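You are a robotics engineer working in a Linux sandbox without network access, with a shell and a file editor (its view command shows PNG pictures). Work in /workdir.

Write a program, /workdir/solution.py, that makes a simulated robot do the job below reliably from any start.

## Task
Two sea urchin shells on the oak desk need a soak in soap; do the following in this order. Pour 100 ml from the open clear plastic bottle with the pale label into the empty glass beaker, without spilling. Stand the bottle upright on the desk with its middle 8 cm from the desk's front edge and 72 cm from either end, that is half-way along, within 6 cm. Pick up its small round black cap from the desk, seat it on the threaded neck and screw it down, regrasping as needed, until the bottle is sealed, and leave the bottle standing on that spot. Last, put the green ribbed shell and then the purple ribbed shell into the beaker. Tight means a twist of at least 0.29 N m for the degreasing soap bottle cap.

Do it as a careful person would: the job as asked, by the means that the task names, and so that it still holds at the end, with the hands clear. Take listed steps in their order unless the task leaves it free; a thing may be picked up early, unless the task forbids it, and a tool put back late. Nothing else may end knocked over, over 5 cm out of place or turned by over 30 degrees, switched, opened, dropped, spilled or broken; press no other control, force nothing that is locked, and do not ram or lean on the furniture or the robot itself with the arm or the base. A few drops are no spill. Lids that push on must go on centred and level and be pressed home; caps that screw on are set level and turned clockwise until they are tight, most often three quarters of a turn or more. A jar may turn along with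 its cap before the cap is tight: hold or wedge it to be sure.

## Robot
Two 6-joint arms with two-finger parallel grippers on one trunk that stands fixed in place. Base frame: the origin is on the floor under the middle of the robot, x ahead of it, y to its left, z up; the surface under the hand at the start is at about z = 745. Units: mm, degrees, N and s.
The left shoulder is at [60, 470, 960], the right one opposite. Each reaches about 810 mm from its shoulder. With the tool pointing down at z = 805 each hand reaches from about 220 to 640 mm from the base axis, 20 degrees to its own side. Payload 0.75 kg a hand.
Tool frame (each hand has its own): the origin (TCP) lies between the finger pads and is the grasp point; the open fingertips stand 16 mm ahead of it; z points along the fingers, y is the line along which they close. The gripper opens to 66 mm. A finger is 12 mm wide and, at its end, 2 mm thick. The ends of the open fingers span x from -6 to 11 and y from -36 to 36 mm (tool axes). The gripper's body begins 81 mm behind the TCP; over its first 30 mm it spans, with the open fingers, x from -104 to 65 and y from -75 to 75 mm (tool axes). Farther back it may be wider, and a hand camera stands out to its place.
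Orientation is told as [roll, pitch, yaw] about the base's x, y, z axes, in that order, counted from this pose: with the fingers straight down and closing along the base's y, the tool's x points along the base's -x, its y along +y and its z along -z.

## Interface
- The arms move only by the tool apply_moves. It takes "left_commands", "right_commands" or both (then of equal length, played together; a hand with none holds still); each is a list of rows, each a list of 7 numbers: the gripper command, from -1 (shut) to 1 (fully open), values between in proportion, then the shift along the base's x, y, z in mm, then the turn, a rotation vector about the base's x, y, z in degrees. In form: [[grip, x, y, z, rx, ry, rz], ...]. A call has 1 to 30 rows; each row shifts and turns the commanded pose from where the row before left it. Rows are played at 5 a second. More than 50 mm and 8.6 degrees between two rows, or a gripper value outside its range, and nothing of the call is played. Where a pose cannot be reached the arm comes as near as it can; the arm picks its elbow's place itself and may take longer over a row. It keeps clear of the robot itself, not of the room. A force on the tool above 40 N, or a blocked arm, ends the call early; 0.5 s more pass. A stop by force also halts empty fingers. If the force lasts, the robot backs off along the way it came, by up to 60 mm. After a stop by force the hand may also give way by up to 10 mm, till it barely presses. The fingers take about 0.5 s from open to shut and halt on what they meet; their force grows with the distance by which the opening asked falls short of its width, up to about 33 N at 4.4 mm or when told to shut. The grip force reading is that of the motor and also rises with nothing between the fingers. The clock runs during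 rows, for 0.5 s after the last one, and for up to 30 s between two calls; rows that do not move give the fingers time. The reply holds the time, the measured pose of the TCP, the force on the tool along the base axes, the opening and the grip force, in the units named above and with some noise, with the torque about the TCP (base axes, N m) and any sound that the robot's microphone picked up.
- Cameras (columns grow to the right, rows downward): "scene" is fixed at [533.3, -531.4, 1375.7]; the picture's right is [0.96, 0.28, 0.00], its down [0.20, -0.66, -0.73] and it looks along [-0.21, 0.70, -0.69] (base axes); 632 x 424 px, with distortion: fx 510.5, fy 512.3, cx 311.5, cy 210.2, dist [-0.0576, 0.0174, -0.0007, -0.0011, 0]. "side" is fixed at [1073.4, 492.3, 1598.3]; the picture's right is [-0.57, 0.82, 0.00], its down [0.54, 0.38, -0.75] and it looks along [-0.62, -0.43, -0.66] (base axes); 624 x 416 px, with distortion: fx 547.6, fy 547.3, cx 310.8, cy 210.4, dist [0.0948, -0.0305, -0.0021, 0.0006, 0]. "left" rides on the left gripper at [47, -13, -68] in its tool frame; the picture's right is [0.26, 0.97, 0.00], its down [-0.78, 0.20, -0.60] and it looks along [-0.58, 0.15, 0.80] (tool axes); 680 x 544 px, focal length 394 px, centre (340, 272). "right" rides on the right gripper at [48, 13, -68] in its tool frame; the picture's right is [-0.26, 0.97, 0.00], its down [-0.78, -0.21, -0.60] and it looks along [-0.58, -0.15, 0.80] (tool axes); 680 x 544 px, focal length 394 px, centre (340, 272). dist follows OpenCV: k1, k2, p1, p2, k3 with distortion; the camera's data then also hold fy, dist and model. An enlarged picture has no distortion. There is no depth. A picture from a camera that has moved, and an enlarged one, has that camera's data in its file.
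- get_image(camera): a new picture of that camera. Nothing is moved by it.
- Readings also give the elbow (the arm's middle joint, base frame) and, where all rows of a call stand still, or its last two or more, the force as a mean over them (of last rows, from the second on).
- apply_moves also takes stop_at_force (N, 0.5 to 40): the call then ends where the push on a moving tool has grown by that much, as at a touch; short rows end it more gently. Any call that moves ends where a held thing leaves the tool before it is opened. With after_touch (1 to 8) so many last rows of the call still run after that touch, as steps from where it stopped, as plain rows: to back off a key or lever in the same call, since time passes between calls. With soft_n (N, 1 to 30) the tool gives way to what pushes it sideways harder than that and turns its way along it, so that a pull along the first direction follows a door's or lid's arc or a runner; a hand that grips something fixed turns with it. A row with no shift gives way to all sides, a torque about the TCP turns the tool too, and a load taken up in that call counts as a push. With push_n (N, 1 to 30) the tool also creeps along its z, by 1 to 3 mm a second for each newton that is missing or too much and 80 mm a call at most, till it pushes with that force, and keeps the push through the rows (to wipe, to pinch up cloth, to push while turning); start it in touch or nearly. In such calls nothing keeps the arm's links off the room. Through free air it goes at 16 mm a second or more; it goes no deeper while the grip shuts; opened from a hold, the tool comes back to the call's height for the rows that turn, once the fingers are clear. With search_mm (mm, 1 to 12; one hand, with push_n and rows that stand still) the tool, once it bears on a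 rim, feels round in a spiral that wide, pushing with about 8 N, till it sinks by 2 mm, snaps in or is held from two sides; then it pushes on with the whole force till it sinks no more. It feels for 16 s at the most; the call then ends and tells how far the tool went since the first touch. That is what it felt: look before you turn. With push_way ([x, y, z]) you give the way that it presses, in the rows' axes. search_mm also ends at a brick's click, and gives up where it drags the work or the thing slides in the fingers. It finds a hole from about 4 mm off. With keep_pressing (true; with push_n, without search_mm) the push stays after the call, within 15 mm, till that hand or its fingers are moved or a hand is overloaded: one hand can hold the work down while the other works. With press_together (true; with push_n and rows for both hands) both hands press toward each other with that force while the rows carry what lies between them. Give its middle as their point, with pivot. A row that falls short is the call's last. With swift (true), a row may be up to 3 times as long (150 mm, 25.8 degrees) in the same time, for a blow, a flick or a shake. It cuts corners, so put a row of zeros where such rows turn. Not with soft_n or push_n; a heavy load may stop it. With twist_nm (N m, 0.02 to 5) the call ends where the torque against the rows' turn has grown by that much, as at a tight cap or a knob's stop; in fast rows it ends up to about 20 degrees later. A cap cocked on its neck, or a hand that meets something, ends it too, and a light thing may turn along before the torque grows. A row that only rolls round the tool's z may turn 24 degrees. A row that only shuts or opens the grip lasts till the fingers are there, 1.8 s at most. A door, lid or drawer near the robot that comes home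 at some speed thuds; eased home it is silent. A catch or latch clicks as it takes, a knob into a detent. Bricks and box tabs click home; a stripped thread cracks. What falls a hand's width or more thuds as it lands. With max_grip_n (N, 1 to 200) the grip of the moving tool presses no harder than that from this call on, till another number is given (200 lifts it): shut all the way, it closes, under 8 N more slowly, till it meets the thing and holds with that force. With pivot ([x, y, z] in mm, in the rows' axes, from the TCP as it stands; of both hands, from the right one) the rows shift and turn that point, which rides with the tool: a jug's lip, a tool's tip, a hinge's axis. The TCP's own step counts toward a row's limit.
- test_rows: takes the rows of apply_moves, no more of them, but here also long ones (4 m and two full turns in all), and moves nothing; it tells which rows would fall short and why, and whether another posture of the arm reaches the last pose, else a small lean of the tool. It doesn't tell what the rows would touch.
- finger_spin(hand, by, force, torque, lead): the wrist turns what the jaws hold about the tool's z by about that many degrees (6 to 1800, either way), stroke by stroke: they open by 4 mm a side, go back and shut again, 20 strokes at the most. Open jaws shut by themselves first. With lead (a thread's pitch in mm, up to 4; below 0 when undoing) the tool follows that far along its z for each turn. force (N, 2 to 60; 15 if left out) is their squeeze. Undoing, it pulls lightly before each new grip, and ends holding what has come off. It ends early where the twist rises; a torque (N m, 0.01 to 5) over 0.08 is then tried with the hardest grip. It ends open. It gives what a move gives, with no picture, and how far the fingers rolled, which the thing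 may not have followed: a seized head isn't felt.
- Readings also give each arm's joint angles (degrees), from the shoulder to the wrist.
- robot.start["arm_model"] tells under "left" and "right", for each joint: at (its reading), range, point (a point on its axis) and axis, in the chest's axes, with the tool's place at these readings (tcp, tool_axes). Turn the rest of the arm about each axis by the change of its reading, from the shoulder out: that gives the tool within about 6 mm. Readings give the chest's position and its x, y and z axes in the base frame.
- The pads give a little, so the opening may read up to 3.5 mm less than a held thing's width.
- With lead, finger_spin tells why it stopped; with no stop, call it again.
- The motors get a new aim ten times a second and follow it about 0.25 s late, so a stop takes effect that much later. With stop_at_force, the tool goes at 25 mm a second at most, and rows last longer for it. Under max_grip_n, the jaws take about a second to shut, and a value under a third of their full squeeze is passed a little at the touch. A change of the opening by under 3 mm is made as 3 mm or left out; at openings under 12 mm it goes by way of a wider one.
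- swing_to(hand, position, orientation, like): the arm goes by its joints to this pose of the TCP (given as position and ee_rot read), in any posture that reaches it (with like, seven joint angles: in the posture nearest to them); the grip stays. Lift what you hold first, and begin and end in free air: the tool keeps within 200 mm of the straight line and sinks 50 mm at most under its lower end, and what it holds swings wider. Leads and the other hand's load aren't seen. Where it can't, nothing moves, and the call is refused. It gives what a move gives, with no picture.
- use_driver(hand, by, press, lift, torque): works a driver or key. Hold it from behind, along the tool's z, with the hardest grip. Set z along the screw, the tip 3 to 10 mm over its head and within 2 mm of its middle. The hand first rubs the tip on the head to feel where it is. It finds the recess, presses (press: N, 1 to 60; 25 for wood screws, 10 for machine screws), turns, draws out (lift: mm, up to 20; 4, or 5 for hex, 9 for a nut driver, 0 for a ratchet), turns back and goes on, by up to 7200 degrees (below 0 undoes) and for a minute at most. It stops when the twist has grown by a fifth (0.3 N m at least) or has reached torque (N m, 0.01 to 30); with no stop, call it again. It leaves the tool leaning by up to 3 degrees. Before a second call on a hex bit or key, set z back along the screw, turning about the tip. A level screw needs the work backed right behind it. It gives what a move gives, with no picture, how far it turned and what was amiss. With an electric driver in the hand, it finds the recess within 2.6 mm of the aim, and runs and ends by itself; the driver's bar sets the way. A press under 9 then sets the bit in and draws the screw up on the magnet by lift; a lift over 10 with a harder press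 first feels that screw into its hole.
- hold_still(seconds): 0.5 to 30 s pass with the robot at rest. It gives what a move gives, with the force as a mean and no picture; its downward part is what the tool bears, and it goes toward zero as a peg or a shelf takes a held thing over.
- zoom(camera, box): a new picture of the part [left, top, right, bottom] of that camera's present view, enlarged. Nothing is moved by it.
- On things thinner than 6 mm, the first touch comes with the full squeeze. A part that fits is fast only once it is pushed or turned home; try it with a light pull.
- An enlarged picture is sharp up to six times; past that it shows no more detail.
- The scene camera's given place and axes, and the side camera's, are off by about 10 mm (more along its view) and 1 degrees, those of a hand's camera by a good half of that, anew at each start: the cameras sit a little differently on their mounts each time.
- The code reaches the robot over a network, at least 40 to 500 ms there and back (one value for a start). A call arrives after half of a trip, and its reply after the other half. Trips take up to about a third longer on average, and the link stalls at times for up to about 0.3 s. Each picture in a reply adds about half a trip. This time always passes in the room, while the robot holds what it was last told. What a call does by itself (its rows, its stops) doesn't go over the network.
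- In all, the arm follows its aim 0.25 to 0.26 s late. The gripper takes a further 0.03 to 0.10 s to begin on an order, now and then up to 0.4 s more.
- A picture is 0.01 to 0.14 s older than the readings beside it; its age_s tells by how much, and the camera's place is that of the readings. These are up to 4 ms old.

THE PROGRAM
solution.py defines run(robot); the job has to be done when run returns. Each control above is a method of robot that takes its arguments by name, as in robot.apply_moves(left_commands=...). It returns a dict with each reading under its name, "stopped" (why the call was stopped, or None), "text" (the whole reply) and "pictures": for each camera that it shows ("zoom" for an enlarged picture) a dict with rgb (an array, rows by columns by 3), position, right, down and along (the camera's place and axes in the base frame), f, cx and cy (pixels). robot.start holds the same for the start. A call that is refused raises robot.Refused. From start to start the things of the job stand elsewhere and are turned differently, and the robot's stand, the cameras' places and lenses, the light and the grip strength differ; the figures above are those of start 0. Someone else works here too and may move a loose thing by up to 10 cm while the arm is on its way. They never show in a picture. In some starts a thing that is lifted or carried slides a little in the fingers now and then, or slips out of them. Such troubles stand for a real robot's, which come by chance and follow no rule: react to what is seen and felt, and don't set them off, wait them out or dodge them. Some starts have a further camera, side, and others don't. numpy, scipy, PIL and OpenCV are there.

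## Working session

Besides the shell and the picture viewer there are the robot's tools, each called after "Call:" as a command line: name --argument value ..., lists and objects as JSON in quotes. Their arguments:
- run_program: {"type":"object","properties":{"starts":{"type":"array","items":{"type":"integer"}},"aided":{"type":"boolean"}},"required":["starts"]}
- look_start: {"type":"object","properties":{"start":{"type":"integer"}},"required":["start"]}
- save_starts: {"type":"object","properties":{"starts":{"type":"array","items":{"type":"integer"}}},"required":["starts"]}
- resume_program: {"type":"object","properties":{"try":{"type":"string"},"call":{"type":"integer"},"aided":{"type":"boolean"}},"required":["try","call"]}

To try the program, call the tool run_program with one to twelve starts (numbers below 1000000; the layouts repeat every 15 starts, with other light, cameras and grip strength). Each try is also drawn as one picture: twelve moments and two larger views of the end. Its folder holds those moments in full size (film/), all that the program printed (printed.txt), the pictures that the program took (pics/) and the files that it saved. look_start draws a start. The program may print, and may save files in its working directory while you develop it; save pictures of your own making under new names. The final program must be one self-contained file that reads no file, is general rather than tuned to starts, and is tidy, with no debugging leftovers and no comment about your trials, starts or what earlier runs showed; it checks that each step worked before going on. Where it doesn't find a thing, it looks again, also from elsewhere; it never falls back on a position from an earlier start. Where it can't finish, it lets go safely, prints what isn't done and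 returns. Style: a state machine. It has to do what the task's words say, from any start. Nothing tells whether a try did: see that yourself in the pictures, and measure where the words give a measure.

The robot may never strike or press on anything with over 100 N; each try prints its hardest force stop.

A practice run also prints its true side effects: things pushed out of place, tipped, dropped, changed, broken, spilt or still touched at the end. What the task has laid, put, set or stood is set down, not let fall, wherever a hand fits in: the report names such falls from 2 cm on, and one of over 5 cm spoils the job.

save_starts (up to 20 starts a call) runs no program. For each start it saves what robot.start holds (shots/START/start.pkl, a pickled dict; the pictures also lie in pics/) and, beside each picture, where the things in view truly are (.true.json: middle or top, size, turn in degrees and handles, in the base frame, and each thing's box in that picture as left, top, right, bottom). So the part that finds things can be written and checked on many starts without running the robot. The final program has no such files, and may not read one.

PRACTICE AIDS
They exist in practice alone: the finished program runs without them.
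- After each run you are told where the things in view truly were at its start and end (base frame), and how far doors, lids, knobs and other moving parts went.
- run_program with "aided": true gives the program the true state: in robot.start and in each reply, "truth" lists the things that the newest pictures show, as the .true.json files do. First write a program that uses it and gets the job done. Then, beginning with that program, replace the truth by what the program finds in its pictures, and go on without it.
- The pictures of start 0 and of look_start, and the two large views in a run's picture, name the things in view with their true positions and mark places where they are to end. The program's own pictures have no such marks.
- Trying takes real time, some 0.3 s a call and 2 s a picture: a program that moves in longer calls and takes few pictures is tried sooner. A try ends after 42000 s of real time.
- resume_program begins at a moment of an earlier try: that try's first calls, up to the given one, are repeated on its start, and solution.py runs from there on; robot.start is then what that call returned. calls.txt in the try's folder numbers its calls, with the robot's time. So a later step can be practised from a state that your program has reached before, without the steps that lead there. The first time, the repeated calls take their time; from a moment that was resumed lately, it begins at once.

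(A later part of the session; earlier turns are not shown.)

Call:
run_program --starts '[57,68,59,63,69,70,71,72]'

```text
start 57: the program ran to its end; ended at 669 s after 376 calls; force stops 0; side effects: none; picture: runs/030_start57/film.png
truly, at the start (base frame, mm): degreasing soap bottle middle [392.0, -66.0, 824.0], turned -62.0 degrees; lab beaker middle [606.0, -68.0, 792.0], turned 69.0 degrees; desk top top [672.0, -163.0, 745.0], turned -135.0 degrees; sea urchin shell middle [405.0, -285.0, 757.0], turned -108.0 degrees; sea urchin shell middle [535.0, -176.0, 757.0], turned 130.0 degrees; degreasing soap bottle cap middle [566.0, 99.0, 753.0], turned -135.0 degrees; mouse mat middle [340.0, -481.0, 746.0], turned -139.0 degrees; keyboard middle [658.0, -226.0, 753.0], turned -134.0 degrees; computer mouse middle [389.0, -502.0, 767.0], turned -65.0 degrees
truly, at the end (base frame, mm): degreasing soap bottle middle [489.0, 24.0, 824.0], turned -71.0 degrees; lab beaker middle [606.0, -68.0, 792.0], turned 69.0 degrees; desk top top [672.0, -163.0, 745.0], turned -135.0 degrees; sea urchin shell middle [616.0, -60.0, 784.0], turned -90.0 degrees; sea urchin shell middle [594.0, -76.0, 788.0], turned 137.0 degrees; desk lamp shade middle [439.0, -749.0, 1059.0], turned to -0.0 degrees (shut -10.0, open 45.0); computer mouse middle [389.0, -502.0, 767.0], turned -65.0 degrees; mouse mat middle [340.0, -481.0, 746.0], turned -139.0 degrees; desk lamp upper arm middle [384.0, -833.0, 1115.0], turned to -0.0 degrees (shut -30.0, open 40.0); wide monitor power button middle [509.0, -650.0, 861.0], slid to -0.0 (shut 0.0, open 3.0); desk lamp lower arm middle [386.0, -831.0, 930.0], turned to -0.0 degrees (shut -30.0, open 20.0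); desk lamp switch middle [367.0, -770.0, 783.0], turned to -0.0 degrees (shut 0.0, open 50.0)
truly, parts that move: desk lamp shade turns from -10 (shut) to 45 (open) degrees: -0 at the start, -0 to -0 on the way, -0 at the end; desk lamp lower arm turns from -30 (shut) to 20 (open) degrees: -0 at the start, -0 to -0 on the way, -0 at the end; desk lamp switch turns from 0 (shut) to 50 (open) degrees: -0 at the start, -0 to -0 on the way, -0 at the end; desk lamp upper arm turns from -30 (shut) to 40 (open) degrees: -0 at the start, -0 to -0 on the way, -0 at the end; wide monitor power button slides from 0 (shut) to 3 (open) mm: -0 at the start, -0 to -0 on the way, -0 at the end; earbud case lid turns from 0 (shut) to 110 (open) degrees: -0 at the start, -0 to -0 on the way, -0 at the end
Poured 103 ml.
The job is done.

start 68: the program ran to its end; ended at 763 s after 445 calls; force stops 0; side effects: none; picture: runs/030_start68/film.png
truly, at the start (base frame, mm): degreasing soap bottle middle [431.0, 148.0, 824.0], turned -82.0 degrees; lab beaker middle [541.0, 299.0, 792.0], turned 5.0 degrees; desk top top [640.0, 160.0, 745.0], turned -90.0 degrees; sea urchin shell middle [528.0, -48.0, 757.0], turned 167.0 degrees; sea urchin shell middle [463.0, 44.0, 757.0], turned 149.0 degrees; folded invoice middle [435.0, 455.0, 745.0], its own corners [[321.0, 484.0, 745.0], [491.0, 351.0, 745.0], [549.0, 426.0, 745.0], [380.0, 559.0, 745.0]], 100% lying open; degreasing soap bottle cap middle [380.0, 270.0, 753.0], turned -90.0 degrees; leaflet middle [510.0, 535.0, 745.0], its own corners [[406.0, 567.0, 745.0], [559.0, 438.0, 745.0], [614.0, 503.0, 745.0], [461.0, 632.0, 745.0]], 100% lying open; earbud case lid middle [389.0, 650.0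, 765.0], turned to -0.0 degrees (shut 0.0, open 110.0); earbud case middle [390.0, 650.0, 753.0], turned -78.0 degrees
truly, at the end (base frame, mm): degreasing soap bottle middle [371.0, 150.0, 824.0], turned -92.0 degrees; lab beaker middle [541.0, 299.0, 792.0], turned 5.0 degrees; desk top top [640.0, 160.0, 745.0], turned -90.0 degrees; sea urchin shell middle [534.0, 305.0, 782.0], turned 177.0 degrees; sea urchin shell middle [556.0, 292.0, 789.0], turned 178.0 degrees; folded invoice middle [435.0, 455.0, 745.0], its own corners [[321.0, 484.0, 745.0], [491.0, 351.0, 745.0], [549.0, 426.0, 745.0], [380.0, 559.0, 745.0]], 100% lying open; degreasing soap bottle cap middle [371.0, 150.0, 899.0], turned -30.0 degrees; earbud case lid middle [389.0, 650.0, 765.0], turned to -0.0 degrees (shut 0.0, open 110.0); earbud case middle [390.0, 650.0, 753.0], turned -78.0 degrees; leaflet middle [510.0, 535.0, 745.0], its own corners [[406.0, 567.0, 745.0], [559.0, 438.0, 745.0], [614.0, 503.0, 745.0], [461.0, 632.0, 745.0]], 100% lying open
truly, parts that move: earbud case lid turns from 0 (shut) to 110 (open) degrees: -0 at the start, -0 to -0 on the way, -0 at the end; laptop lid turns from 0 (shut) to 125 (open) degrees: 97 at the start, 97 to 97 on the way, 97 at the end; laptop power button slides from 0 (shut) to 3 (open) mm: -0 at the start, -0 to -0 on the way, -0 at the end; wide monitor power button slides from 0 (shut) to 3 (open) mm: -0 at the start, -0 to -0 on the way, -0 at the end
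Poured 103 ml.
Setback in stand_bottle: the bottle has slid in the fingers
The job is done.

start 59: the program ran to its end; ended at 757 s after 370 calls; force stops 0; side effects: none; picture: runs/030_start59/film.png
truly, at the start (base frame, mm): degreasing soap bottle middle [323.0, 75.0, 824.0], turned 89.0 degrees; lab beaker middle [462.0, 258.0, 792.0], turned 29.0 degrees; desk top top [590.0, 210.0, 745.0], turned -90.0 degrees; sea urchin shell middle [420.0, 58.0, 757.0], turned 84.0 degrees; sea urchin shell middle [497.0, 110.0, 757.0], turned -126.0 degrees; degreasing soap bottle cap middle [330.0, 320.0, 753.0], turned -90.0 degrees; folded invoice middle [385.0, 505.0, 745.0], its own corners [[271.0, 534.0, 745.0], [441.0, 401.0, 745.0], [499.0, 476.0, 745.0], [330.0, 609.0, 745.0]], 100% lying open; leaflet middle [460.0, 585.0, 745.0], its own corners [[356.0, 617.0, 745.0], [509.0, 488.0, 745.0], [564.0, 553.0, 745.0], [411.0, 682.0, 745.0]], 100% lying open
truly, at the end (base frame, mm): degreasing soap bottle middle [332.0, 202.0, 824.0], turned 98.0 degrees; lab beaker middle [462.0, 258.0, 792.0], turned 29.0 degrees; desk top top [590.0, 210.0, 745.0], turned -90.0 degrees; sea urchin shell middle [472.0, 265.0, 781.0], turned 102.0 degrees; sea urchin shell middle [449.0, 253.0, 788.0], turned -99.0 degrees; degreasing soap bottle cap middle [332.0, 202.0, 899.0], turned -17.0 degrees; folded invoice middle [385.0, 505.0, 745.0], its own corners [[271.0, 534.0, 745.0], [441.0, 401.0, 745.0], [499.0, 476.0, 745.0], [330.0, 609.0, 745.0]], 100% lying open; earbud case lid middle [339.0, 700.0, 765.0], turned to -0.0 degrees (shut 0.0, open 110.0); leaflet middle [460.0, 585.0, 745.0], its own corners [[356.0, 617.0, 745.0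], [509.0, 488.0, 745.0], [564.0, 553.0, 745.0], [411.0, 682.0, 745.0]], 100% lying open; earbud case middle [340.0, 700.0, 753.0], turned -78.0 degrees
truly, parts that move: earbud case lid turns from 0 (shut) to 110 (open) degrees: -0 at the start, -0 to -0 on the way, -0 at the end; wide monitor power button slides from 0 (shut) to 3 (open) mm: -0 at the start, -0 to -0 on the way, -0 at the end; laptop lid turns from 0 (shut) to 125 (open) degrees: 97 at the start, 97 to 97 on the way, 97 at the end; laptop power button slides from 0 (shut) to 3 (open) mm: -0 at the start, -0 to -0 on the way, -0 at the end; right desk pedestal first drawer slides from 0 (shut) to 459 (open) mm: 0 at the start, 0 to 0 on the way, 0 at the end
Poured 98 ml.
The job is done.

start 63: the program ran to its end; ended at 967 s after 512 calls; force stops 0; side effects: none; picture: runs/030_start63/film.png
truly, at the start (base frame, mm): degreasing soap bottle middle [419.0, 256.0, 824.0], turned 137.0 degrees; lab beaker middle [510.0, 262.0, 792.0], turned -90.0 degrees; desk top top [590.0, 210.0, 745.0], turned -90.0 degrees; sea urchin shell middle [444.0, 22.0, 757.0], turned -6.0 degrees; sea urchin shell middle [445.0, 124.0, 757.0], turned 112.0 degrees; degreasing soap bottle cap middle [330.0, 320.0, 753.0], turned -90.0 degrees
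truly, at the end (base frame, mm): degreasing soap bottle middle [344.0, 194.0, 824.0], turned 103.0 degrees; lab beaker middle [528.0, 287.0, 792.0], turned -113.0 degrees; desk top top [590.0, 210.0, 745.0], turned -90.0 degrees; sea urchin shell middle [519.0, 293.0, 783.0], turned 24.0 degrees; sea urchin shell middle [538.0, 276.0, 791.0], turned 113.0 degrees; degreasing soap bottle cap middle [344.0, 194.0, 899.0], turned -16.0 degrees; folded invoice middle [385.0, 505.0, 745.0], its own corners [[271.0, 534.0, 745.0], [441.0, 401.0, 745.0], [499.0, 476.0, 745.0], [330.0, 609.0, 745.0]], 100% lying open; leaflet middle [460.0, 585.0, 745.0], its own corners [[356.0, 617.0, 745.0], [509.0, 488.0, 745.0], [564.0, 553.0, 745.0], [411.0, 682.0, 745.0]], 100% lying open; earbud case lid middle [339.0, 700.0, 765.0], turned to -0.0 degrees (shut 0.0, open 110.0); earbud case middle [340.0, 700.0, 753.0], turned -78.0 degrees
truly, parts that move: earbud case lid turns from 0 (shut) to 110 (open) degrees: -0 at the start, -0 to -0 on the way, -0 at the end; wide monitor power button slides from 0 (shut) to 3 (open) mm: -0 at the start, -0 to -0 on the way, -0 at the end; laptop lid turns from 0 (shut) to 125 (open) degrees: 97 at the start, 97 to 97 on the way, 97 at the end; laptop power button slides from 0 (shut) to 3 (open) mm: -0 at the start, -0 to -0 on the way, -0 at the end
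Setback in aim_bottle: the beaker is no longer where it was
Setback in aim_bottle: the beaker was not found
Setback in aim_bottle: the beaker is no longer where it was
Poured 106 ml.
Setback in stand_bottle: the bottle has slid in the fingers
The job is done.

start 69: the program ran to its end; ended at 746 s after 379 calls; force stops 0; side effects: none; picture: runs/030_start69/film.png
truly, at the start (base frame, mm): degreasing soap bottle middle [496.0, 107.0, 824.0], turned -128.0 degrees; lab beaker middle [587.0, 247.0, 792.0], turned -141.0 degrees; desk top top [690.0, 160.0, 745.0], turned -90.0 degrees; sea urchin shell middle [471.0, 0.0, 757.0], turned -169.0 degrees; sea urchin shell middle [546.0, -20.0, 757.0], turned -138.0 degrees; degreasing soap bottle cap middle [430.0, 270.0, 753.0], turned -90.0 degrees; folded invoice middle [485.0, 455.0, 745.0], its own corners [[371.0, 484.0, 745.0], [540.0, 351.0, 745.0], [599.0, 426.0, 745.0], [430.0, 559.0, 745.0]], 100% lying open
truly, at the end (base frame, mm): degreasing soap bottle middle [427.0, 165.0, 824.0], turned -130.0 degrees; lab beaker middle [587.0, 247.0, 792.0], turned -141.0 degrees; desk top top [690.0, 160.0, 745.0], turned -90.0 degrees; sea urchin shell middle [576.0, 249.0, 783.0], turned -137.0 degrees; sea urchin shell middle [602.0, 241.0, 787.0], turned -105.0 degrees; earbud case lid middle [439.0, 650.0, 765.0], turned to -0.0 degrees (shut 0.0, open 110.0); degreasing soap bottle cap middle [427.0, 165.0, 899.0], turned 8.0 degrees; folded invoice middle [485.0, 455.0, 745.0], its own corners [[371.0, 484.0, 745.0], [540.0, 351.0, 745.0], [599.0, 426.0, 745.0], [430.0, 559.0, 745.0]], 100% lying open; earbud case middle [440.0, 650.0, 753.0], turned -78.0 degrees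; leaflet middle [560.0, 535.0, 745.0], its own corners [[456.0, 567.0, 745.0], [609.0, 438.0, 745.0], [664.0, 503.0, 745.0], [511.0, 632.0, 745.0]], 100% lying open
truly, parts that move: earbud case lid turns from 0 (shut) to 110 (open) degrees: -0 at the start, -0 to -0 on the way, -0 at the end; laptop lid turns from 0 (shut) to 125 (open) degrees: 97 at the start, 97 to 97 on the way, 97 at the end; laptop power button slides from 0 (shut) to 3 (open) mm: -0 at the start, -0 to -0 on the way, -0 at the end
Poured 102 ml.
The job is done.

start 70: the program ran to its end; ended at 737 s after 432 calls; force stops 0; side effects: none; picture: runs/030_start70/film.png
truly, at the start (base frame, mm): degreasing soap bottle middle [390.0, 48.0, 824.0], turned 37.0 degrees; lab beaker middle [433.0, 253.0, 792.0], turned -115.0 degrees; desk top top [590.0, 210.0, 745.0], turned -90.0 degrees; sea urchin shell middle [487.0, 0.0, 757.0], turned -124.0 degrees; sea urchin shell middle [428.0, 143.0, 757.0], turned 105.0 degrees; degreasing soap bottle cap middle [330.0, 320.0, 753.0], turned -90.0 degrees
truly, at the end (base frame, mm): degreasing soap bottle middle [329.0, 215.0, 824.0], turned 21.0 degrees; lab beaker middle [433.0, 253.0, 792.0], turned -115.0 degrees; desk top top [590.0, 210.0, 745.0], turned -90.0 degrees; sea urchin shell middle [425.0, 258.0, 781.0], turned -121.0 degrees; sea urchin shell middle [444.0, 242.0, 790.0], turned 115.0 degrees; degreasing soap bottle cap middle [329.0, 215.0, 898.0], turned 20.0 degrees; folded invoice middle [385.0, 505.0, 745.0], its own corners [[271.0, 534.0, 745.0], [440.0, 401.0, 745.0], [499.0, 476.0, 745.0], [330.0, 609.0, 745.0]], 100% lying open; earbud case lid middle [339.0, 700.0, 765.0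], turned to -0.0 degrees (shut 0.0, open 110.0); leaflet middle [460.0, 585.0, 745.0], its own corners [[356.0, 617.0, 745.0], [509.0, 488.0, 745.0], [564.0, 553.0, 745.0], [411.0, 682.0, 745.0]], 100% lying open; earbud case middle [340.0, 700.0, 753.0], turned -78.0 degrees
truly, parts that move: earbud case lid turns from 0 (shut) to 110 (open) degrees: -0 at the start, -0 to -0 on the way, -0 at the end; laptop power button slides from 0 (shut) to 3 (open) mm: -0 at the start, -0 to -0 on the way, -0 at the end; laptop lid turns from 0 (shut) to 125 (open) degrees: 97 at the start, 97 to 97 on the way, 97 at the end; desk lamp shade turns from -10 (shut) to 45 (open) degrees: -0 at the start, -0 to -0 on the way, -0 at the end; wide monitor power button slides from 0 (shut) to 3 (open) mm: -0 at the start, -0 to -0 on the way, -0 at the end
Poured 107 ml.
Setback in stand_bottle: the bottle has slid in the fingers
Setback in take_bottle: the left arm was stopped: it did not follow its orders
Setback in take_bottle: the left arm was stopped: it did not follow its orders
Setback in take_shell: the purple shell is no longer where it was
The job is done.

start 71: the program ran to its end; ended at 720 s after 360 calls; force stops 0; side effects: none; picture: runs/030_start71/film.png
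truly, at the start (base frame, mm): degreasing soap bottle middle [427.0, -188.0, 824.0], turned -167.0 degrees; lab beaker middle [521.0, -63.0, 792.0], turned 96.0 degrees; desk top top [566.0, -269.0, 745.0], turned -135.0 degrees; sea urchin shell middle [337.0, -248.0, 757.0], turned -33.0 degrees; sea urchin shell middle [418.0, -291.0, 757.0], turned -135.0 degrees; degreasing soap bottle cap middle [460.0, -7.0, 753.0], turned -135.0 degrees; keyboard middle [552.0, -332.0, 753.0], turned -134.0 degrees; wide monitor middle [678.0, -508.0, 981.0], turned -135.0 degrees
truly, at the end (base frame, mm): degreasing soap bottle middle [353.0, -79.0, 824.0], turned -127.0 degrees; lab beaker middle [521.0, -63.0, 792.0], turned 96.0 degrees; desk top top [566.0, -269.0, 745.0], turned -135.0 degrees; sea urchin shell middle [511.0, -68.0, 782.0], turned -5.0 degrees; sea urchin shell middle [533.0, -50.0, 787.0], turned -100.0 degrees; computer mouse middle [283.0, -608.0, 767.0], turned -65.0 degrees; mouse mat middle [233.0, -587.0, 746.0], turned -139.0 degrees; wide monitor power button middle [402.0, -756.0, 861.0], slid to -0.0 (shut 0.0, open 3.0); wide monitor middle [678.0, -508.0, 981.0], turned -135.0 degrees; desk lamp shade middle [333.0, -855.0, 1059.0], turned to -0.0 degrees (shut -10.0, open 45.0); degreasing soap bottle cap middle [353.0, -79.0, 898.0], turned -16.0 degrees
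truly, parts that move: earbud case lid turns from 0 (shut) to 110 (open) degrees: -0 at the start, -0 to -0 on the way, -0 at the end; desk lamp shade turns from -10 (shut) to 45 (open) degrees: -0 at the start, -0 to -0 on the way, -0 at the end; wide monitor power button slides from 0 (shut) to 3 (open) mm: -0 at the start, -0 to -0 on the way, -0 at the end; laptop power button slides from 0 (shut) to 3 (open) mm: -0 at the start, -0 to -0 on the way, -0 at the end
Poured 100 ml.
The job is done.

start 72: the program ran to its end; ended at 972 s after 503 calls; force stops 0; side effects: none; picture: runs/030_start72/film.png
truly, at the start (base frame, mm): degreasing soap bottle middle [392.0, -66.0, 824.0], turned -62.0 degrees; lab beaker middle [606.0, -68.0, 792.0], turned 69.0 degrees; desk top top [672.0, -163.0, 745.0], turned -135.0 degrees; sea urchin shell middle [405.0, -285.0, 757.0], turned -108.0 degrees; sea urchin shell middle [535.0, -176.0, 757.0], turned 130.0 degrees; degreasing soap bottle cap middle [566.0, 99.0, 753.0], turned -135.0 degrees
truly, at the end (base frame, mm): degreasing soap bottle middle [479.0, 21.0, 824.0], turned -78.0 degrees; lab beaker middle [606.0, -68.0, 792.0], turned 69.0 degrees; desk top top [672.0, -163.0, 745.0], turned -135.0 degrees; sea urchin shell middle [608.0, -77.0, 781.0], turned -96.0 degrees; sea urchin shell middle [605.0, -51.0, 788.0], turned 131.0 degrees; desk lamp shade middle [439.0, -749.0, 1059.0], turned to -0.0 degrees (shut -10.0, open 45.0); computer mouse middle [389.0, -502.0, 767.0], turned -65.0 degrees; mouse mat middle [339.0, -481.0, 746.0], turned -139.0 degrees; wide monitor power button middle [508.0, -650.0, 861.0], slid to -0.0 (shut 0.0, open 3.0); desk lamp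 lower arm middle [385.0, -831.0, 930.0], turned to -0.0 degrees (shut -30.0, open 20.0); desk lamp switch middle [367.0, -770.0, 783.0], turned to -0.0 degrees (shut 0.0, open 50.0)
truly, parts that move: desk lamp shade turns from -10 (shut) to 45 (open) degrees: -0 at the start, -0 to -0 on the way, -0 at the end; desk lamp lower arm turns from -30 (shut) to 20 (open) degrees: -0 at the start, -0 to -0 on the way, -0 at the end; desk lamp switch turns from 0 (shut) to 50 (open) degrees: -0 at the start, -0 to -0 on the way, -0 at the end; desk lamp upper arm turns from -30 (shut) to 40 (open) degrees: -0 at the start, -0 to -0 on the way, -0 at the end; wide monitor power button slides from 0 (shut) to 3 (open) mm: -0 at the start, -0 to -0 on the way, -0 at the end; earbud case lid turns from 0 (shut) to 110 (open) degrees: -0 at the start, -0 to -0 on the way, -0 at the end
Poured 100 ml.
Setback in seat_cap: the cap has slid in the fingers
The job is done.
```

```bash
cd /workdir; ls runs | tail -12; wc -l src/*.py; for s in 68 63 70; do echo == $s; grep -n -i "stripes\|Setback\|STOP" runs/030_start$s/out.txt | head -60; done
```

```text
026_start59
027_start60
028_start62
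029_start66
030_start57
030_start59
030_start63
030_start68
030_start69
030_start70
030_start71
030_start72
    25 src/p00_head.py
   163 src/p10_geom.py
   176 src/p20_arm.py
   108 src/p30_calib.py
   129 src/p40_rig.py
   268 src/p50_sight.py
   201 src/p60_world.py
   182 src/p70_crew.py
   139 src/p75_hold.py
   171 src/p78_handle.py
   250 src/p80_pour.py
   227 src/p85_cap.py
    83 src/p88_shell.py
   292 src/p90_job.py
  2414 total
== 68
17:stripes 0.0 0.48 0.18
19:stripes -0.5 0.69 0.17
20:stripes 0.0 0.91 0.15
21:stripes 0.0 0.90 0.20
22:stripes 0.0 0.87 0.13
23:stripes 0.0 0.87 0.16
24:stripes 0.0 0.84 0.11
25:stripes -0.5 0.76 0.10
37:stripes 0.0 0.81 0.12
38:stripes 16.0 0.15 0.32
39:SETBACK in stand_bottle: the bottle has slid in the fingers
48:stripes 0.0 0.67 0.11
50:stripes 0.0 0.99 0.12
51:stripes 0.0 0.41 0.13
52:stripes 0.0 0.40 0.14
== 63
17:stripes 0.5 0.78 0.11
19:stripes -1.0 0.80 0.17
20:stripes 0.0 0.51 0.09
21:stripes 0.5 0.63 0.09
22:stripes -0.5 0.66 0.06
30:SETBACK in aim_bottle: the beaker is no longer where it was
86:SETBACK in aim_bottle: the beaker was not found
88:stripes 0.0 0.97 0.10
94:SETBACK in aim_bottle: the beaker is no longer where it was
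113:stripes 0.0 0.89 0.07
127:stripes 0.5 0.36 0.13
128:stripes 10.0 0.22 0.33
129:SETBACK in stand_bottle: the bottle has slid in the fingers
138:stripes 2.0 0.74 0.19
140:stripes 0.0 0.97 0.19
141:stripes 0.0 0.29 0.23
142:stripes 3.5 0.26 0.12
143:stripes 0.5 0.57 0.10
== 70
18:stripes 0.0 0.91 0.08
20:stripes 0.0 0.82 0.18
21:stripes 0.5 0.83 0.14
22:stripes 0.0 0.73 0.24
23:stripes -0.5 0.77 0.06
24:stripes 0.0 0.87 0.08
25:stripes 0.0 0.75 0.10
26:stripes 0.0 0.34 0.09
40:stripes 10.0 0.20 0.31
41:SETBACK in stand_bottle: the bottle has slid in the fingers
45:STOP it did not follow its orders [ -2.68  10.24 161.61  63.71 -59.69  11.13] [ -2.39 -18.62 162.72  84.21 -43.55  98.3 ]
46:SETBACK in take_bottle: the left arm was stopped: it did not follow its orders
47:STOP it did not follow its orders [-12.32 -20.97 148.87  44.36 -10.1   97.05] [-21.32  -6.97 147.21   0.4  -17.39 135.5 ]
48:SETBACK in take_bottle: the left arm was stopped: it did not follow its orders
56:stripes 0.5 0.62 0.13
58:stripes 0.0 1.00 0.09
59:stripes -0.5 0.74 0.08
121:SETBACK in take_shell: the purple shell is no longer where it was
```

```bash
cd /workdir; cat src/p75_hold.py src/p78_handle.py
```

```text
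# ---------------------------------------------------------------------------
# Ways to hold things
# ---------------------------------------------------------------------------

# Balls (height, radius) along the axis of each thing that is carried.
CARRIED = {"bottle": [(20, 32), (50, 32), (80, 32), (104, 30), (128, 21), (148, 18)],
           "cap": [(8, 18)], "green shell": [(12, 20)], "purple shell": [(12, 21)]}
# The squeeze for each thing, and the least and the most that the opening then reads.
GRIPS = {"bottle": (200.0, 46.0, 61.5), "cap": (14.0, 27.0, 37.0),
         "green shell": (6.0, 33.0, 45.0), "purple shell": (6.0, 35.0, 47.0)}
FULL_OPENING = 66.0
APPROACH = 65.0             # the last, straight part of the way to a thing
LIFT = 32.0                 # things are carried this far over the desk where they can be
SLIDE = 30.0                # allowed for when a thing has slid in the fingers


@dataclass
class Hold:
    """How a thing sits in the fingers."""
    name: str
    upright: np.ndarray     # the tool's axes when it stands upright, at azimuth 0
    foot: np.ndarray        # the middle of its foot, tool axes
    bend: float             # the posture of the wrist
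    taken_from: np.ndarray | None = None
    stripes: np.ndarray | None = None       # how the bottle's wall looked at the last check
    trusted: bool = True                    # no longer, once the thing is being put back

    @classmethod
    def planned(cls, name, dip, height, gripped_at, bend):
        """The thing's axis, at this height, passes through gripped_at (tool axes)."""
        upright = tool_axes(0.0, dip)
        return cls(name, upright, np.array(gripped_at) - height * (UP @ upright), bend)

    @property
    def axis(self):
        return UP @ self.upright

    @property
    def load(self):
        return np.array([np.r_[self.foot + z * self.axis, r] for z, r in CARRIED[self.name]])

    def pose(self, foot, azimuth):
        """The tool's pose that stands the thing's foot there."""
        axes = axis_turn(2, azimuth) @ self.upright
        return foot - axes @ self.foot, axes

    def point(self, pose, height=0.0):
        """Where the thing's axis is at this height, for this pose of the tool."""
        return pose[0] + pose[1] @ (self.foot + height * self.axis)

    def azimuth(self, axes):
        return bearing((axes @ self.upright.T)[..., 0])


def fingertip_holds(name):
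    """Holds of a low thing from above, each with a cost that grows with the hand's slant."""
    return [(Hold.planned(name, dip, SHAPES[name].height, (2.0, 0.0, 11.0), bend),
             (90.0 - dip) / 6.0)
            for dip in (90.0, 82.0, 74.0, 66.0, 58.0, 52.0) for bend in (1.0, -1.0)]


def azimuths_for(arm, place, spread=60.0):
    """Directions in which the hand may point at this place, and how awkward each is."""
    offsets = np.arange(-spread, spread + 1.0, 5.0)
    return bearing(place - arm.kin.shoulder) + offsets, (offsets / 25.0) ** 2


def way_cost(world, arm, joints, least=6.0, **options):
    """How poor each way (a row of postures) is; infinite if it is blocked or jerky."""
    room = world.room(arm, joints, low=True, **options).min(axis=-1)
    smooth = np.abs(np.diff(joints, axis=-2)).max(axis=(-1, -2)) < 40.0
    stretch = ((62.0 - joints[..., 2].min(axis=-1)).clip(0.0) / 7.0) ** 2
    bend = np.abs(joints[..., 4] - arm.zero[4]).min(axis=-1)
    cost = ((30.0 - room).clip(0.0) / 6.0) ** 2 + stretch + (17.0 - bend).clip(0.0) / 2.0
    return np.where(smooth & (room > least) & (bend > LEAST_BEND), cost, np.inf)


def approaches(world, arm, hold, foot, **options):
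    """Azimuths from which the open hand can reach the thing along its z, and their costs."""
    azimuths, cost = azimuths_for(arm, foot, 60.0 if hold.name == "bottle" else 100.0)
    place, axes = hold.pose(foot, azimuths[:, None])
    joints = arm.kin.inverse(place - np.linspace(0.0, APPROACH, 4)[:, None] * axes[..., 2], axes,
                             hold.bend)
    cost += way_cost(world, arm, joints, opening=FULL_OPENING, load=NO_LOAD, ignore=(hold.name,),
                     **options)
    return azimuths, cost if world.fits(hold.name, foot) else cost + np.inf


@dataclass
class Grasp:
    cost: float
    arm: Arm
    hold: Hold
    foot: np.ndarray
    azimuth: float


def grasp_at(world, arm, hold, foot, extra=0.0, **options):
    """The best way for this arm to have this hold on a thing that stands at foot."""
    azimuths, costs = approaches(world, arm, hold, foot, **options)
    return Grasp(costs.min() + extra, arm, hold, foot, azimuths[costs.argmin()])


def least_cost(ways):
    return min((way.cost for way in ways), default=np.inf)


def cheapest(ways, what, failure=Setback):
    best = min(ways, key=lambda way: way.cost, default=None)
    if best is None or not np.isfinite(best.cost):
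        raise failure(f"there is no way to {what}")
    return best


def carrying_path(world, arm, place, axes):
    """Postures that take the held thing, upright and as low as it can go, to this pose of
    the tool: up, across or round what is in the way, and down. None if there is no way."""
    (start, start_axes), hold = arm.pose, arm.hold
    crowd = world.crowd(arm)
    halfway = from_rotvec(to_rotvec(axes @ start_axes.T) / 2.0) @ start_axes
    aside = np.cross(UP, unit((place - start) * [1, 1, 0]))
    lowest = max(start[2], place[2], world.top + LIFT - (axes @ hold.foot)[2])
    best, best_cost = None, np.inf
    for rise, detour in zip(*grid((0, 20, 45, 75, 110, 150), (0, 50, -50, 100, -100, 160, -160))):
        if 0.1 * rise + 0.01 * abs(detour) < best_cost:
            via = (start + place) / 2.0 + detour * aside
            level = [(np.r_[point[:2], lowest + rise], turn)
                     for point, turn in ((start, start_axes), (via, halfway), (place, axes))]
            path = arm.kin.straight([(start, start_axes), *level, (place, axes)], hold.bend)
            room = world.room(arm, path, low=True, crowd=crowd)
            wanted = min(room[0], room[-1], 22.0) - 2.0
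            cost = 0.1 * rise + 0.01 * abs(detour) + max(wanted - room.min(), 0.0)
            if (room.min() > max(min(wanted, 8.0), -50.0) and cost < best_cost
                    and np.abs(np.diff(path, axis=0)).max() < 20.0
                    and np.abs(path[:, 4] - arm.zero[4]).min() > LEAST_BEND - 1.0):
                best, best_cost = path, cost
    return best


# ---------------------------------------------------------------------------
# Picking up and setting down
# ---------------------------------------------------------------------------

def wall_stripes(view, pose, hold):
    """The level edges (the soap's surface, the label and its print) that the hand's own view
    shows on the held bottle's near wall, in rows half a millimetre apart."""
    spokes = circle(29.5, 120, hold.axis)
    spokes = np.roll(spokes, 15 - np.argmax(spokes @ view.arm.camera), axis=0)[:30]
    points = hold.foot + np.arange(30.0, 98.0, 0.5)[:, None, None] * hold.axis + spokes
    wall = sampled(tones(view), view.project(pose[0] + points @ pose[1].T))
    edges = np.nan_to_num(np.tanh((wall[3:] - wall[:-3]) / (0.4, 0.08, 0.08)))
    edges = ndimage.gaussian_filter(edges, (1.5, 6.0, 0.0))
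    edges -= ndimage.gaussian_filter1d(edges, 10.0, axis=0)
    edges *= np.abs(edges)
    return edges / (np.linalg.norm(edges) + 1e-9)


def have_shifted(before, after):
    """Whether two sets of stripes match clearly better when shifted by over 7 mm."""
    shifts = np.arange(-14, 80)
    match = np.array([np.sum(np.roll(before, -shift, axis=0) * after) for shift in shifts])
    log("stripes", shifts[match.argmax()] / 2, "%.2f %.2f" % (match[shifts <= 14].max(), match[shifts > 14].max()))
    return match[shifts > 14].max() > match[shifts <= 14].max() + 0.08


class Handler(Crew):
    """A crew that also picks things up and sets them down."""

    def confirm(self, name, views, free=LEVEL, foot=None):
        """Checks that the views show the thing about where it is noted; gives its place."""
        shape = self.shapes[name]
        noted = (self.world.places[name] if foot is None else foot) + shape.height * UP
        centre, fit, seen = refine(shape, views, noted, free=free)
        log("confirm", name, len(views), centre - noted, "%.2f %.1f" % (fit, seen))
        if fit < shape.least_fit or seen < 0.45:
            raise Missing(name)
        return centre - shape.height * UP

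    def grasp(self, way):
        """Measures the thing's place, reaches for it and shuts the fingers on it."""
        arm, hold, places = way.arm, way.hold, self.world.places
        self.set_grip(arm, FULL_OPENING)
        afar = self.locate(hold.name, arm)
        place, axes = hold.pose(places[hold.name], way.azimuth)
        self.go(arm, arm.kin.inverse(place - APPROACH * axes[:, 2], axes, hold.bend), within=2.0)
        near = self.look(arm)
        self.confirm(hold.name, [near], near.axes.T[:2])
        if unit(near.origin - place) @ unit(afar.origin - place) < 0.9:
            places[hold.name] = self.confirm(hold.name, [afar, near], np.eye(3))
        else:
            places[hold.name] = self.confirm(hold.name, [near])
        place, axes = hold.pose(places[hold.name], way.azimuth)
        self.ease(arm, place - (45.0 if hold.name == "bottle" else 22.0) * axes[:, 2], axes)
        self.confirm(hold.name, [self.look(arm)], near.axes.T[:2])
        self.ease(arm, place - 6.0 * axes[:, 2], axes)      # settling must not meet the desk
        self.glide(arm, place, axes, speed=3.0)
        self.squeeze(arm, hold.name)

    def pick_up(self, way):
        self.grasp(way)
        arm, foot = way.arm, self.world.places.pop(way.hold.name)
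        place, axes = arm.pose
        centred = (foot - place) @ axes * [1.0, 0.0, 1.0]
        log("in hand less planned", centred - way.hold.foot)
        arm.hold = replace(way.hold, foot=centred, taken_from=foot)
        self.check_hold(arm)
        self.glide(arm, place + LIFT * UP, rest=3)
        arm.learn()
        self.check_hold(arm)

    def ease(self, arm, place, axes, within=1.0):
        """Glides slowly to a pose in free air and settles there."""
        self.glide(arm, place, axes, speed=8.0)
        self.settle(arm, arm.solve(place, axes), within)

    def squeeze(self, arm, name, force=None):
        usual, least, most = GRIPS[name]
        self.set_grip(arm, 0.0, force or usual)
        log("squeeze", name, arm.width, self.reply[arm.name + "_gripper_force"])
        if arm.width > most and name != "bottle":       # the fingertips may drag on the desk
            self.set_grip(arm, FULL_OPENING)
            self.glide(arm, arm.pose[0] + 2.5 * UP, speed=3.0)
            self.set_grip(arm, 0.0, force or usual)
            log("squeeze again", name, arm.width)
        if not least < arm.width < most:
            raise Missing(name, "is not between the fingers")

    def check_hold(self, arm):
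        """Checks that the thing is still in the fingers, and sits there as it did."""
        hold = arm.hold
        if arm.width < 10.0:
            raise Missing(hold.name, "has slipped out of the fingers")
        if not hold.trusted:
            return
        slid = arm.width < GRIPS[hold.name][1]
        if hold.name == "bottle" and not slid:
            before, hold.stripes = hold.stripes, wall_stripes(self.look(arm), arm.pose, hold)
            slid = before is not None and have_shifted(before, hold.stripes)
        if slid:
            raise BadHold(f"the {hold.name} has slid in the fingers")

    def shift_in_hand(self, arm, view):
        """How far the hand's own camera shows a small thing to be from its place in the
        fingers, tool axes. It is 0 if the picture does not tell."""
        hold, shape, (_, axes) = arm.hold, SHAPES[arm.hold.name], arm.pose
        expected = hold.point(arm.pose, shape.height)
        centre, fit, seen = refine(shape, [view], expected, axes @ hold.axis, axes.T[:2])
        log("in hand", hold.name, (centre - expected) @ axes, "%.2f %.1f" % (fit, seen))
        return (centre - expected) @ axes * (fit > shape.sure_fit and seen > 0.3)

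    def carry(self, arm, place, axes):
        """Takes the held thing to this pose of the tool, low over the desk if it can. The
        bottle goes in short legs, so that it is not dragged far if it slides down."""
        goal = arm.kin.inverse(place, axes, arm.hold.bend)
        path = carrying_path(self.world, arm, place, axes)
        if path is None:
            path = self.world.route(arm, goal)
        if path is None:
            raise BadHold(f"there is no free way for the {arm.hold.name}")
        legs = len(path) // 13 + 1 if arm.hold.name == "bottle" else 1
        for leg in np.array_split(path, legs):
            self.follow(arm, leg, speed=20.0, rest=3)
            self.check_hold(arm)
        self.settle(arm, goal, 1.5)

    def set_down(self, arm, foot, azimuth):
        """Lowers the held thing until the desk bears it, and lets go of it."""
        place, axes = arm.hold.pose(foot, azimuth)
        self.carry(arm, place + 26.0 * UP, axes)
        for height in np.arange(18.0, -2.0 * SLIDE - 15.0, -4.0):
            self.glide(arm, place + height * UP, axes, speed=4.0, rest=1)
            if (arm.pose[0] - place)[2] > height + 4.0:
                break
        log("touched at", height, arm.pose[0] - place, arm.force)
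        self.let_go(arm)

    def put_back(self, arm):
        """Sets the held thing, which may hang lower than it did, down on a near free place."""
        hold, here = arm.hold, arm.hold.point(arm.pose)
        feet = np.vstack([hold.taken_from, self.world.free_spots(hold.name)])
        ways = [grasp_at(self.world, arm, hold, foot, 0.2 * level_distance(foot, here),
                         crowd=self.world.crowd(arm)) for foot in feet]
        way = cheapest(ways, f"lay the {hold.name} down")
        if hold.trusted:
            slide = SLIDE if arm.width > GRIPS[hold.name][1] else 2.0 * SLIDE
            arm.hold = replace(hold, foot=hold.foot - slide * hold.axis, trusted=False)
        self.set_down(arm, way.foot, way.azimuth)

    def let_go(self, arm):
        """Opens the fingers and draws the hand back, noting the place of what it held."""
        if arm.hold:
            self.world.places[arm.hold.name] = np.r_[arm.hold.point(arm.pose)[:2], self.world.top]
            arm.hold = None
        self.set_grip(arm, FULL_OPENING)
        place, axes = arm.pose
        self.glide(arm, place - APPROACH * axes[:, 2])

    def withdraw(self, arm):
        """Takes a hand that holds nothing back and up, out of the way of all things."""
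        if joint_distance(arm.joints, arm.home) > 5.0:
            with contextlib.suppress(Setback):
                if arm.hold or arm.pose[0][2] < self.world.top + 200.0:
                    self.let_go(arm)
                    raised = arm.joints - [0.0, 15.0, 0.0, 0.0, 0.0, 0.0]
                    if self.world.room(arm, raised[None], crowd=self.world.crowd(arm)) > 10.0:
                        self.follow(arm, [raised])
            self.set_grip(arm, FULL_OPENING)
            self.park(arm)
```

```bash
cd /workdir; sed -n 30,60p runs/030_start68/out.txt; echo; sed -n 34,62p runs/030_start70/out.txt; ls runs/030_start68; cat dev/t_sl2.py; ls tries 2>/dev/null | tail
```

```text
confirm beaker 1 [0. 0. 0.] 0.73 1.0
## pour call 110 t 215
first gush 91.0 [0, 0, 0, 0, 0, 0, 0, 0, 0, 0, 0, 0, 0, 0, 0, 47, 60, 60]
tip 91.0 7.5 93.7 3 [89, 96, 94, 94]
tip 94.2 7.5 92.2 1 [105, 103, 103]
end read 104.4120000000001
## stand_bottle call 165 t 269
stripes 0.0 0.81 0.12
stripes 16.0 0.15 0.32
SETBACK in stand_bottle: the bottle has slid in the fingers
touched at -34.0 [  1.02  -0.78 -29.69] [-6.9  8.3  9.2]
## take_bottle call 190 t 316
spot bottle 1 [454.44 234.02 889.  ] 0.40 0.78 1.0
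confirm bottle 1 [ 0.03 -0.02 -0.09] 0.49 1.0
confirm bottle 2 [ 0.   0.  -0.1] 0.66 2.0
confirm bottle 1 [-0.04 -0.06  0.21] 0.49 1.0
squeeze bottle 54.3 25.8
in hand less planned [-0.09 -0.   -0.13]
stripes 0.0 0.67 0.11
## stand_bottle call 211 t 358
stripes 0.0 0.99 0.12
stripes 0.0 0.41 0.13
stripes 0.0 0.40 0.14
touched at -6.0 [ 1.07 -2.54 -0.28] [-6.5  5.6 13.1]
## steady_bottle call 232 t 399
cap way 9.108755505375036 right 82.86013970136364 [-0.14  0.   -0.99] 1.0 [ -55.01 -145.01]
spot bottle 1 [374.85 153.74 889.  ] 0.34 0.61 1.0
spot bottle 1 [373.8  152.49 889.  ] 0.41 0.70 1.0
confirm bottle 1 [ 0.48  0.19 -0.67] 0.54 1.0
confirm bottle 2 [ 0.3  0.4 -0.6] 0.64 2.0
confirm bottle 1 [ 0.46 -0.03 -0.21] 0.52 1.0

tip 89.0 7.5 92.9 3 [75, 86, 85]
tip 92.6 7.5 90.6 1 [85]
tip 92.6 8.2 90.6 1 [96, 94, 94]
tip 93.4 8.2 91.4 1 [106, 107]
end read 104.41200000000009
## stand_bottle call 157 t 252
stripes 10.0 0.20 0.31
SETBACK in stand_bottle: the bottle has slid in the fingers
touched at -38.0 [  1.33  -0.74 -30.92] [-8.   5.4 20.1]
## take_bottle call 182 t 294
spot bottle 1 [322.79 235.6  887.55] 0.29 0.62 1.0
STOP it did not follow its orders [ -2.68  10.24 161.61  63.71 -59.69  11.13] [ -2.39 -18.62 162.72  84.21 -43.55  98.3 ]
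SETBACK in take_bottle: the left arm was stopped: it did not follow its orders
STOP it did not follow its orders [-12.32 -20.97 148.87  44.36 -10.1   97.05] [-21.32  -6.97 147.21   0.4  -17.39 135.5 ]
SETBACK in take_bottle: the left arm was stopped: it did not follow its orders
## take_bottle call 204 t 337
spot bottle 1 [323.64 236.6  887.55] 0.27 0.62 1.0
confirm bottle 1 [-0.48 -0.62 -1.23] 0.52 1.0
confirm bottle 2 [-0.3 -1.1 -1. ] 0.58 2.0
confirm bottle 1 [-0.15 -0.03  0.24] 0.52 1.0
squeeze bottle 54.3 31.8
in hand less planned [-1.12 -0.   -0.66]
stripes 0.5 0.62 0.13
## stand_bottle call 222 t 366
stripes 0.0 1.00 0.09
stripes -0.5 0.74 0.08
touched at -6.0 [ 1.45 -0.87 -0.9 ] [-6.6  7.4 16.4]
## steady_bottle call 238 t 395
cap way 12.52425266618766 right 78.15322271051173 [-0.53  0.   -0.85] 1.0 [ -23.01 -143.01]
calls.txt
cp_1.10.pkl
cp_119.40.pkl
cp_159.40.pkl
cp_214.90.pkl
cp_268.80.pkl
cp_316.30.pkl
cp_358.00.pkl
cp_399.30.pkl
cp_438.50.pkl
cp_464.00.pkl
cp_512.40.pkl
cp_583.50.pkl
cp_613.20.pkl
cp_663.30.pkl
cp_682.30.pkl
cp_685.60.pkl
cp_726.00.pkl
cp_747.00.pkl
cp_750.40.pkl
film
film.png
kept.pkl
out.txt
pics
printed.txt
solution.py
from t_sl import *
ims=[]
for f in sorted(glob.glob('/workdir/runs/02[6789]_*/slide.pkl')):
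    D=pickle.load(open(f,'rb')); P={t:wall_print(*D[t]) for t in D}
    print(f[14:25],*[t+' %.1f %.2f %.2f |'%slide(P['ref'],P[t]) for t in list(D)[1:]])
    ims+=[cv2.resize(D[t][0].rgb,(300,240)) for t in D]
save('/workdir/view/m.png',np.vstack([np.hstack(ims[i:i+4]) for i in range(0,len(ims),4)]))
```

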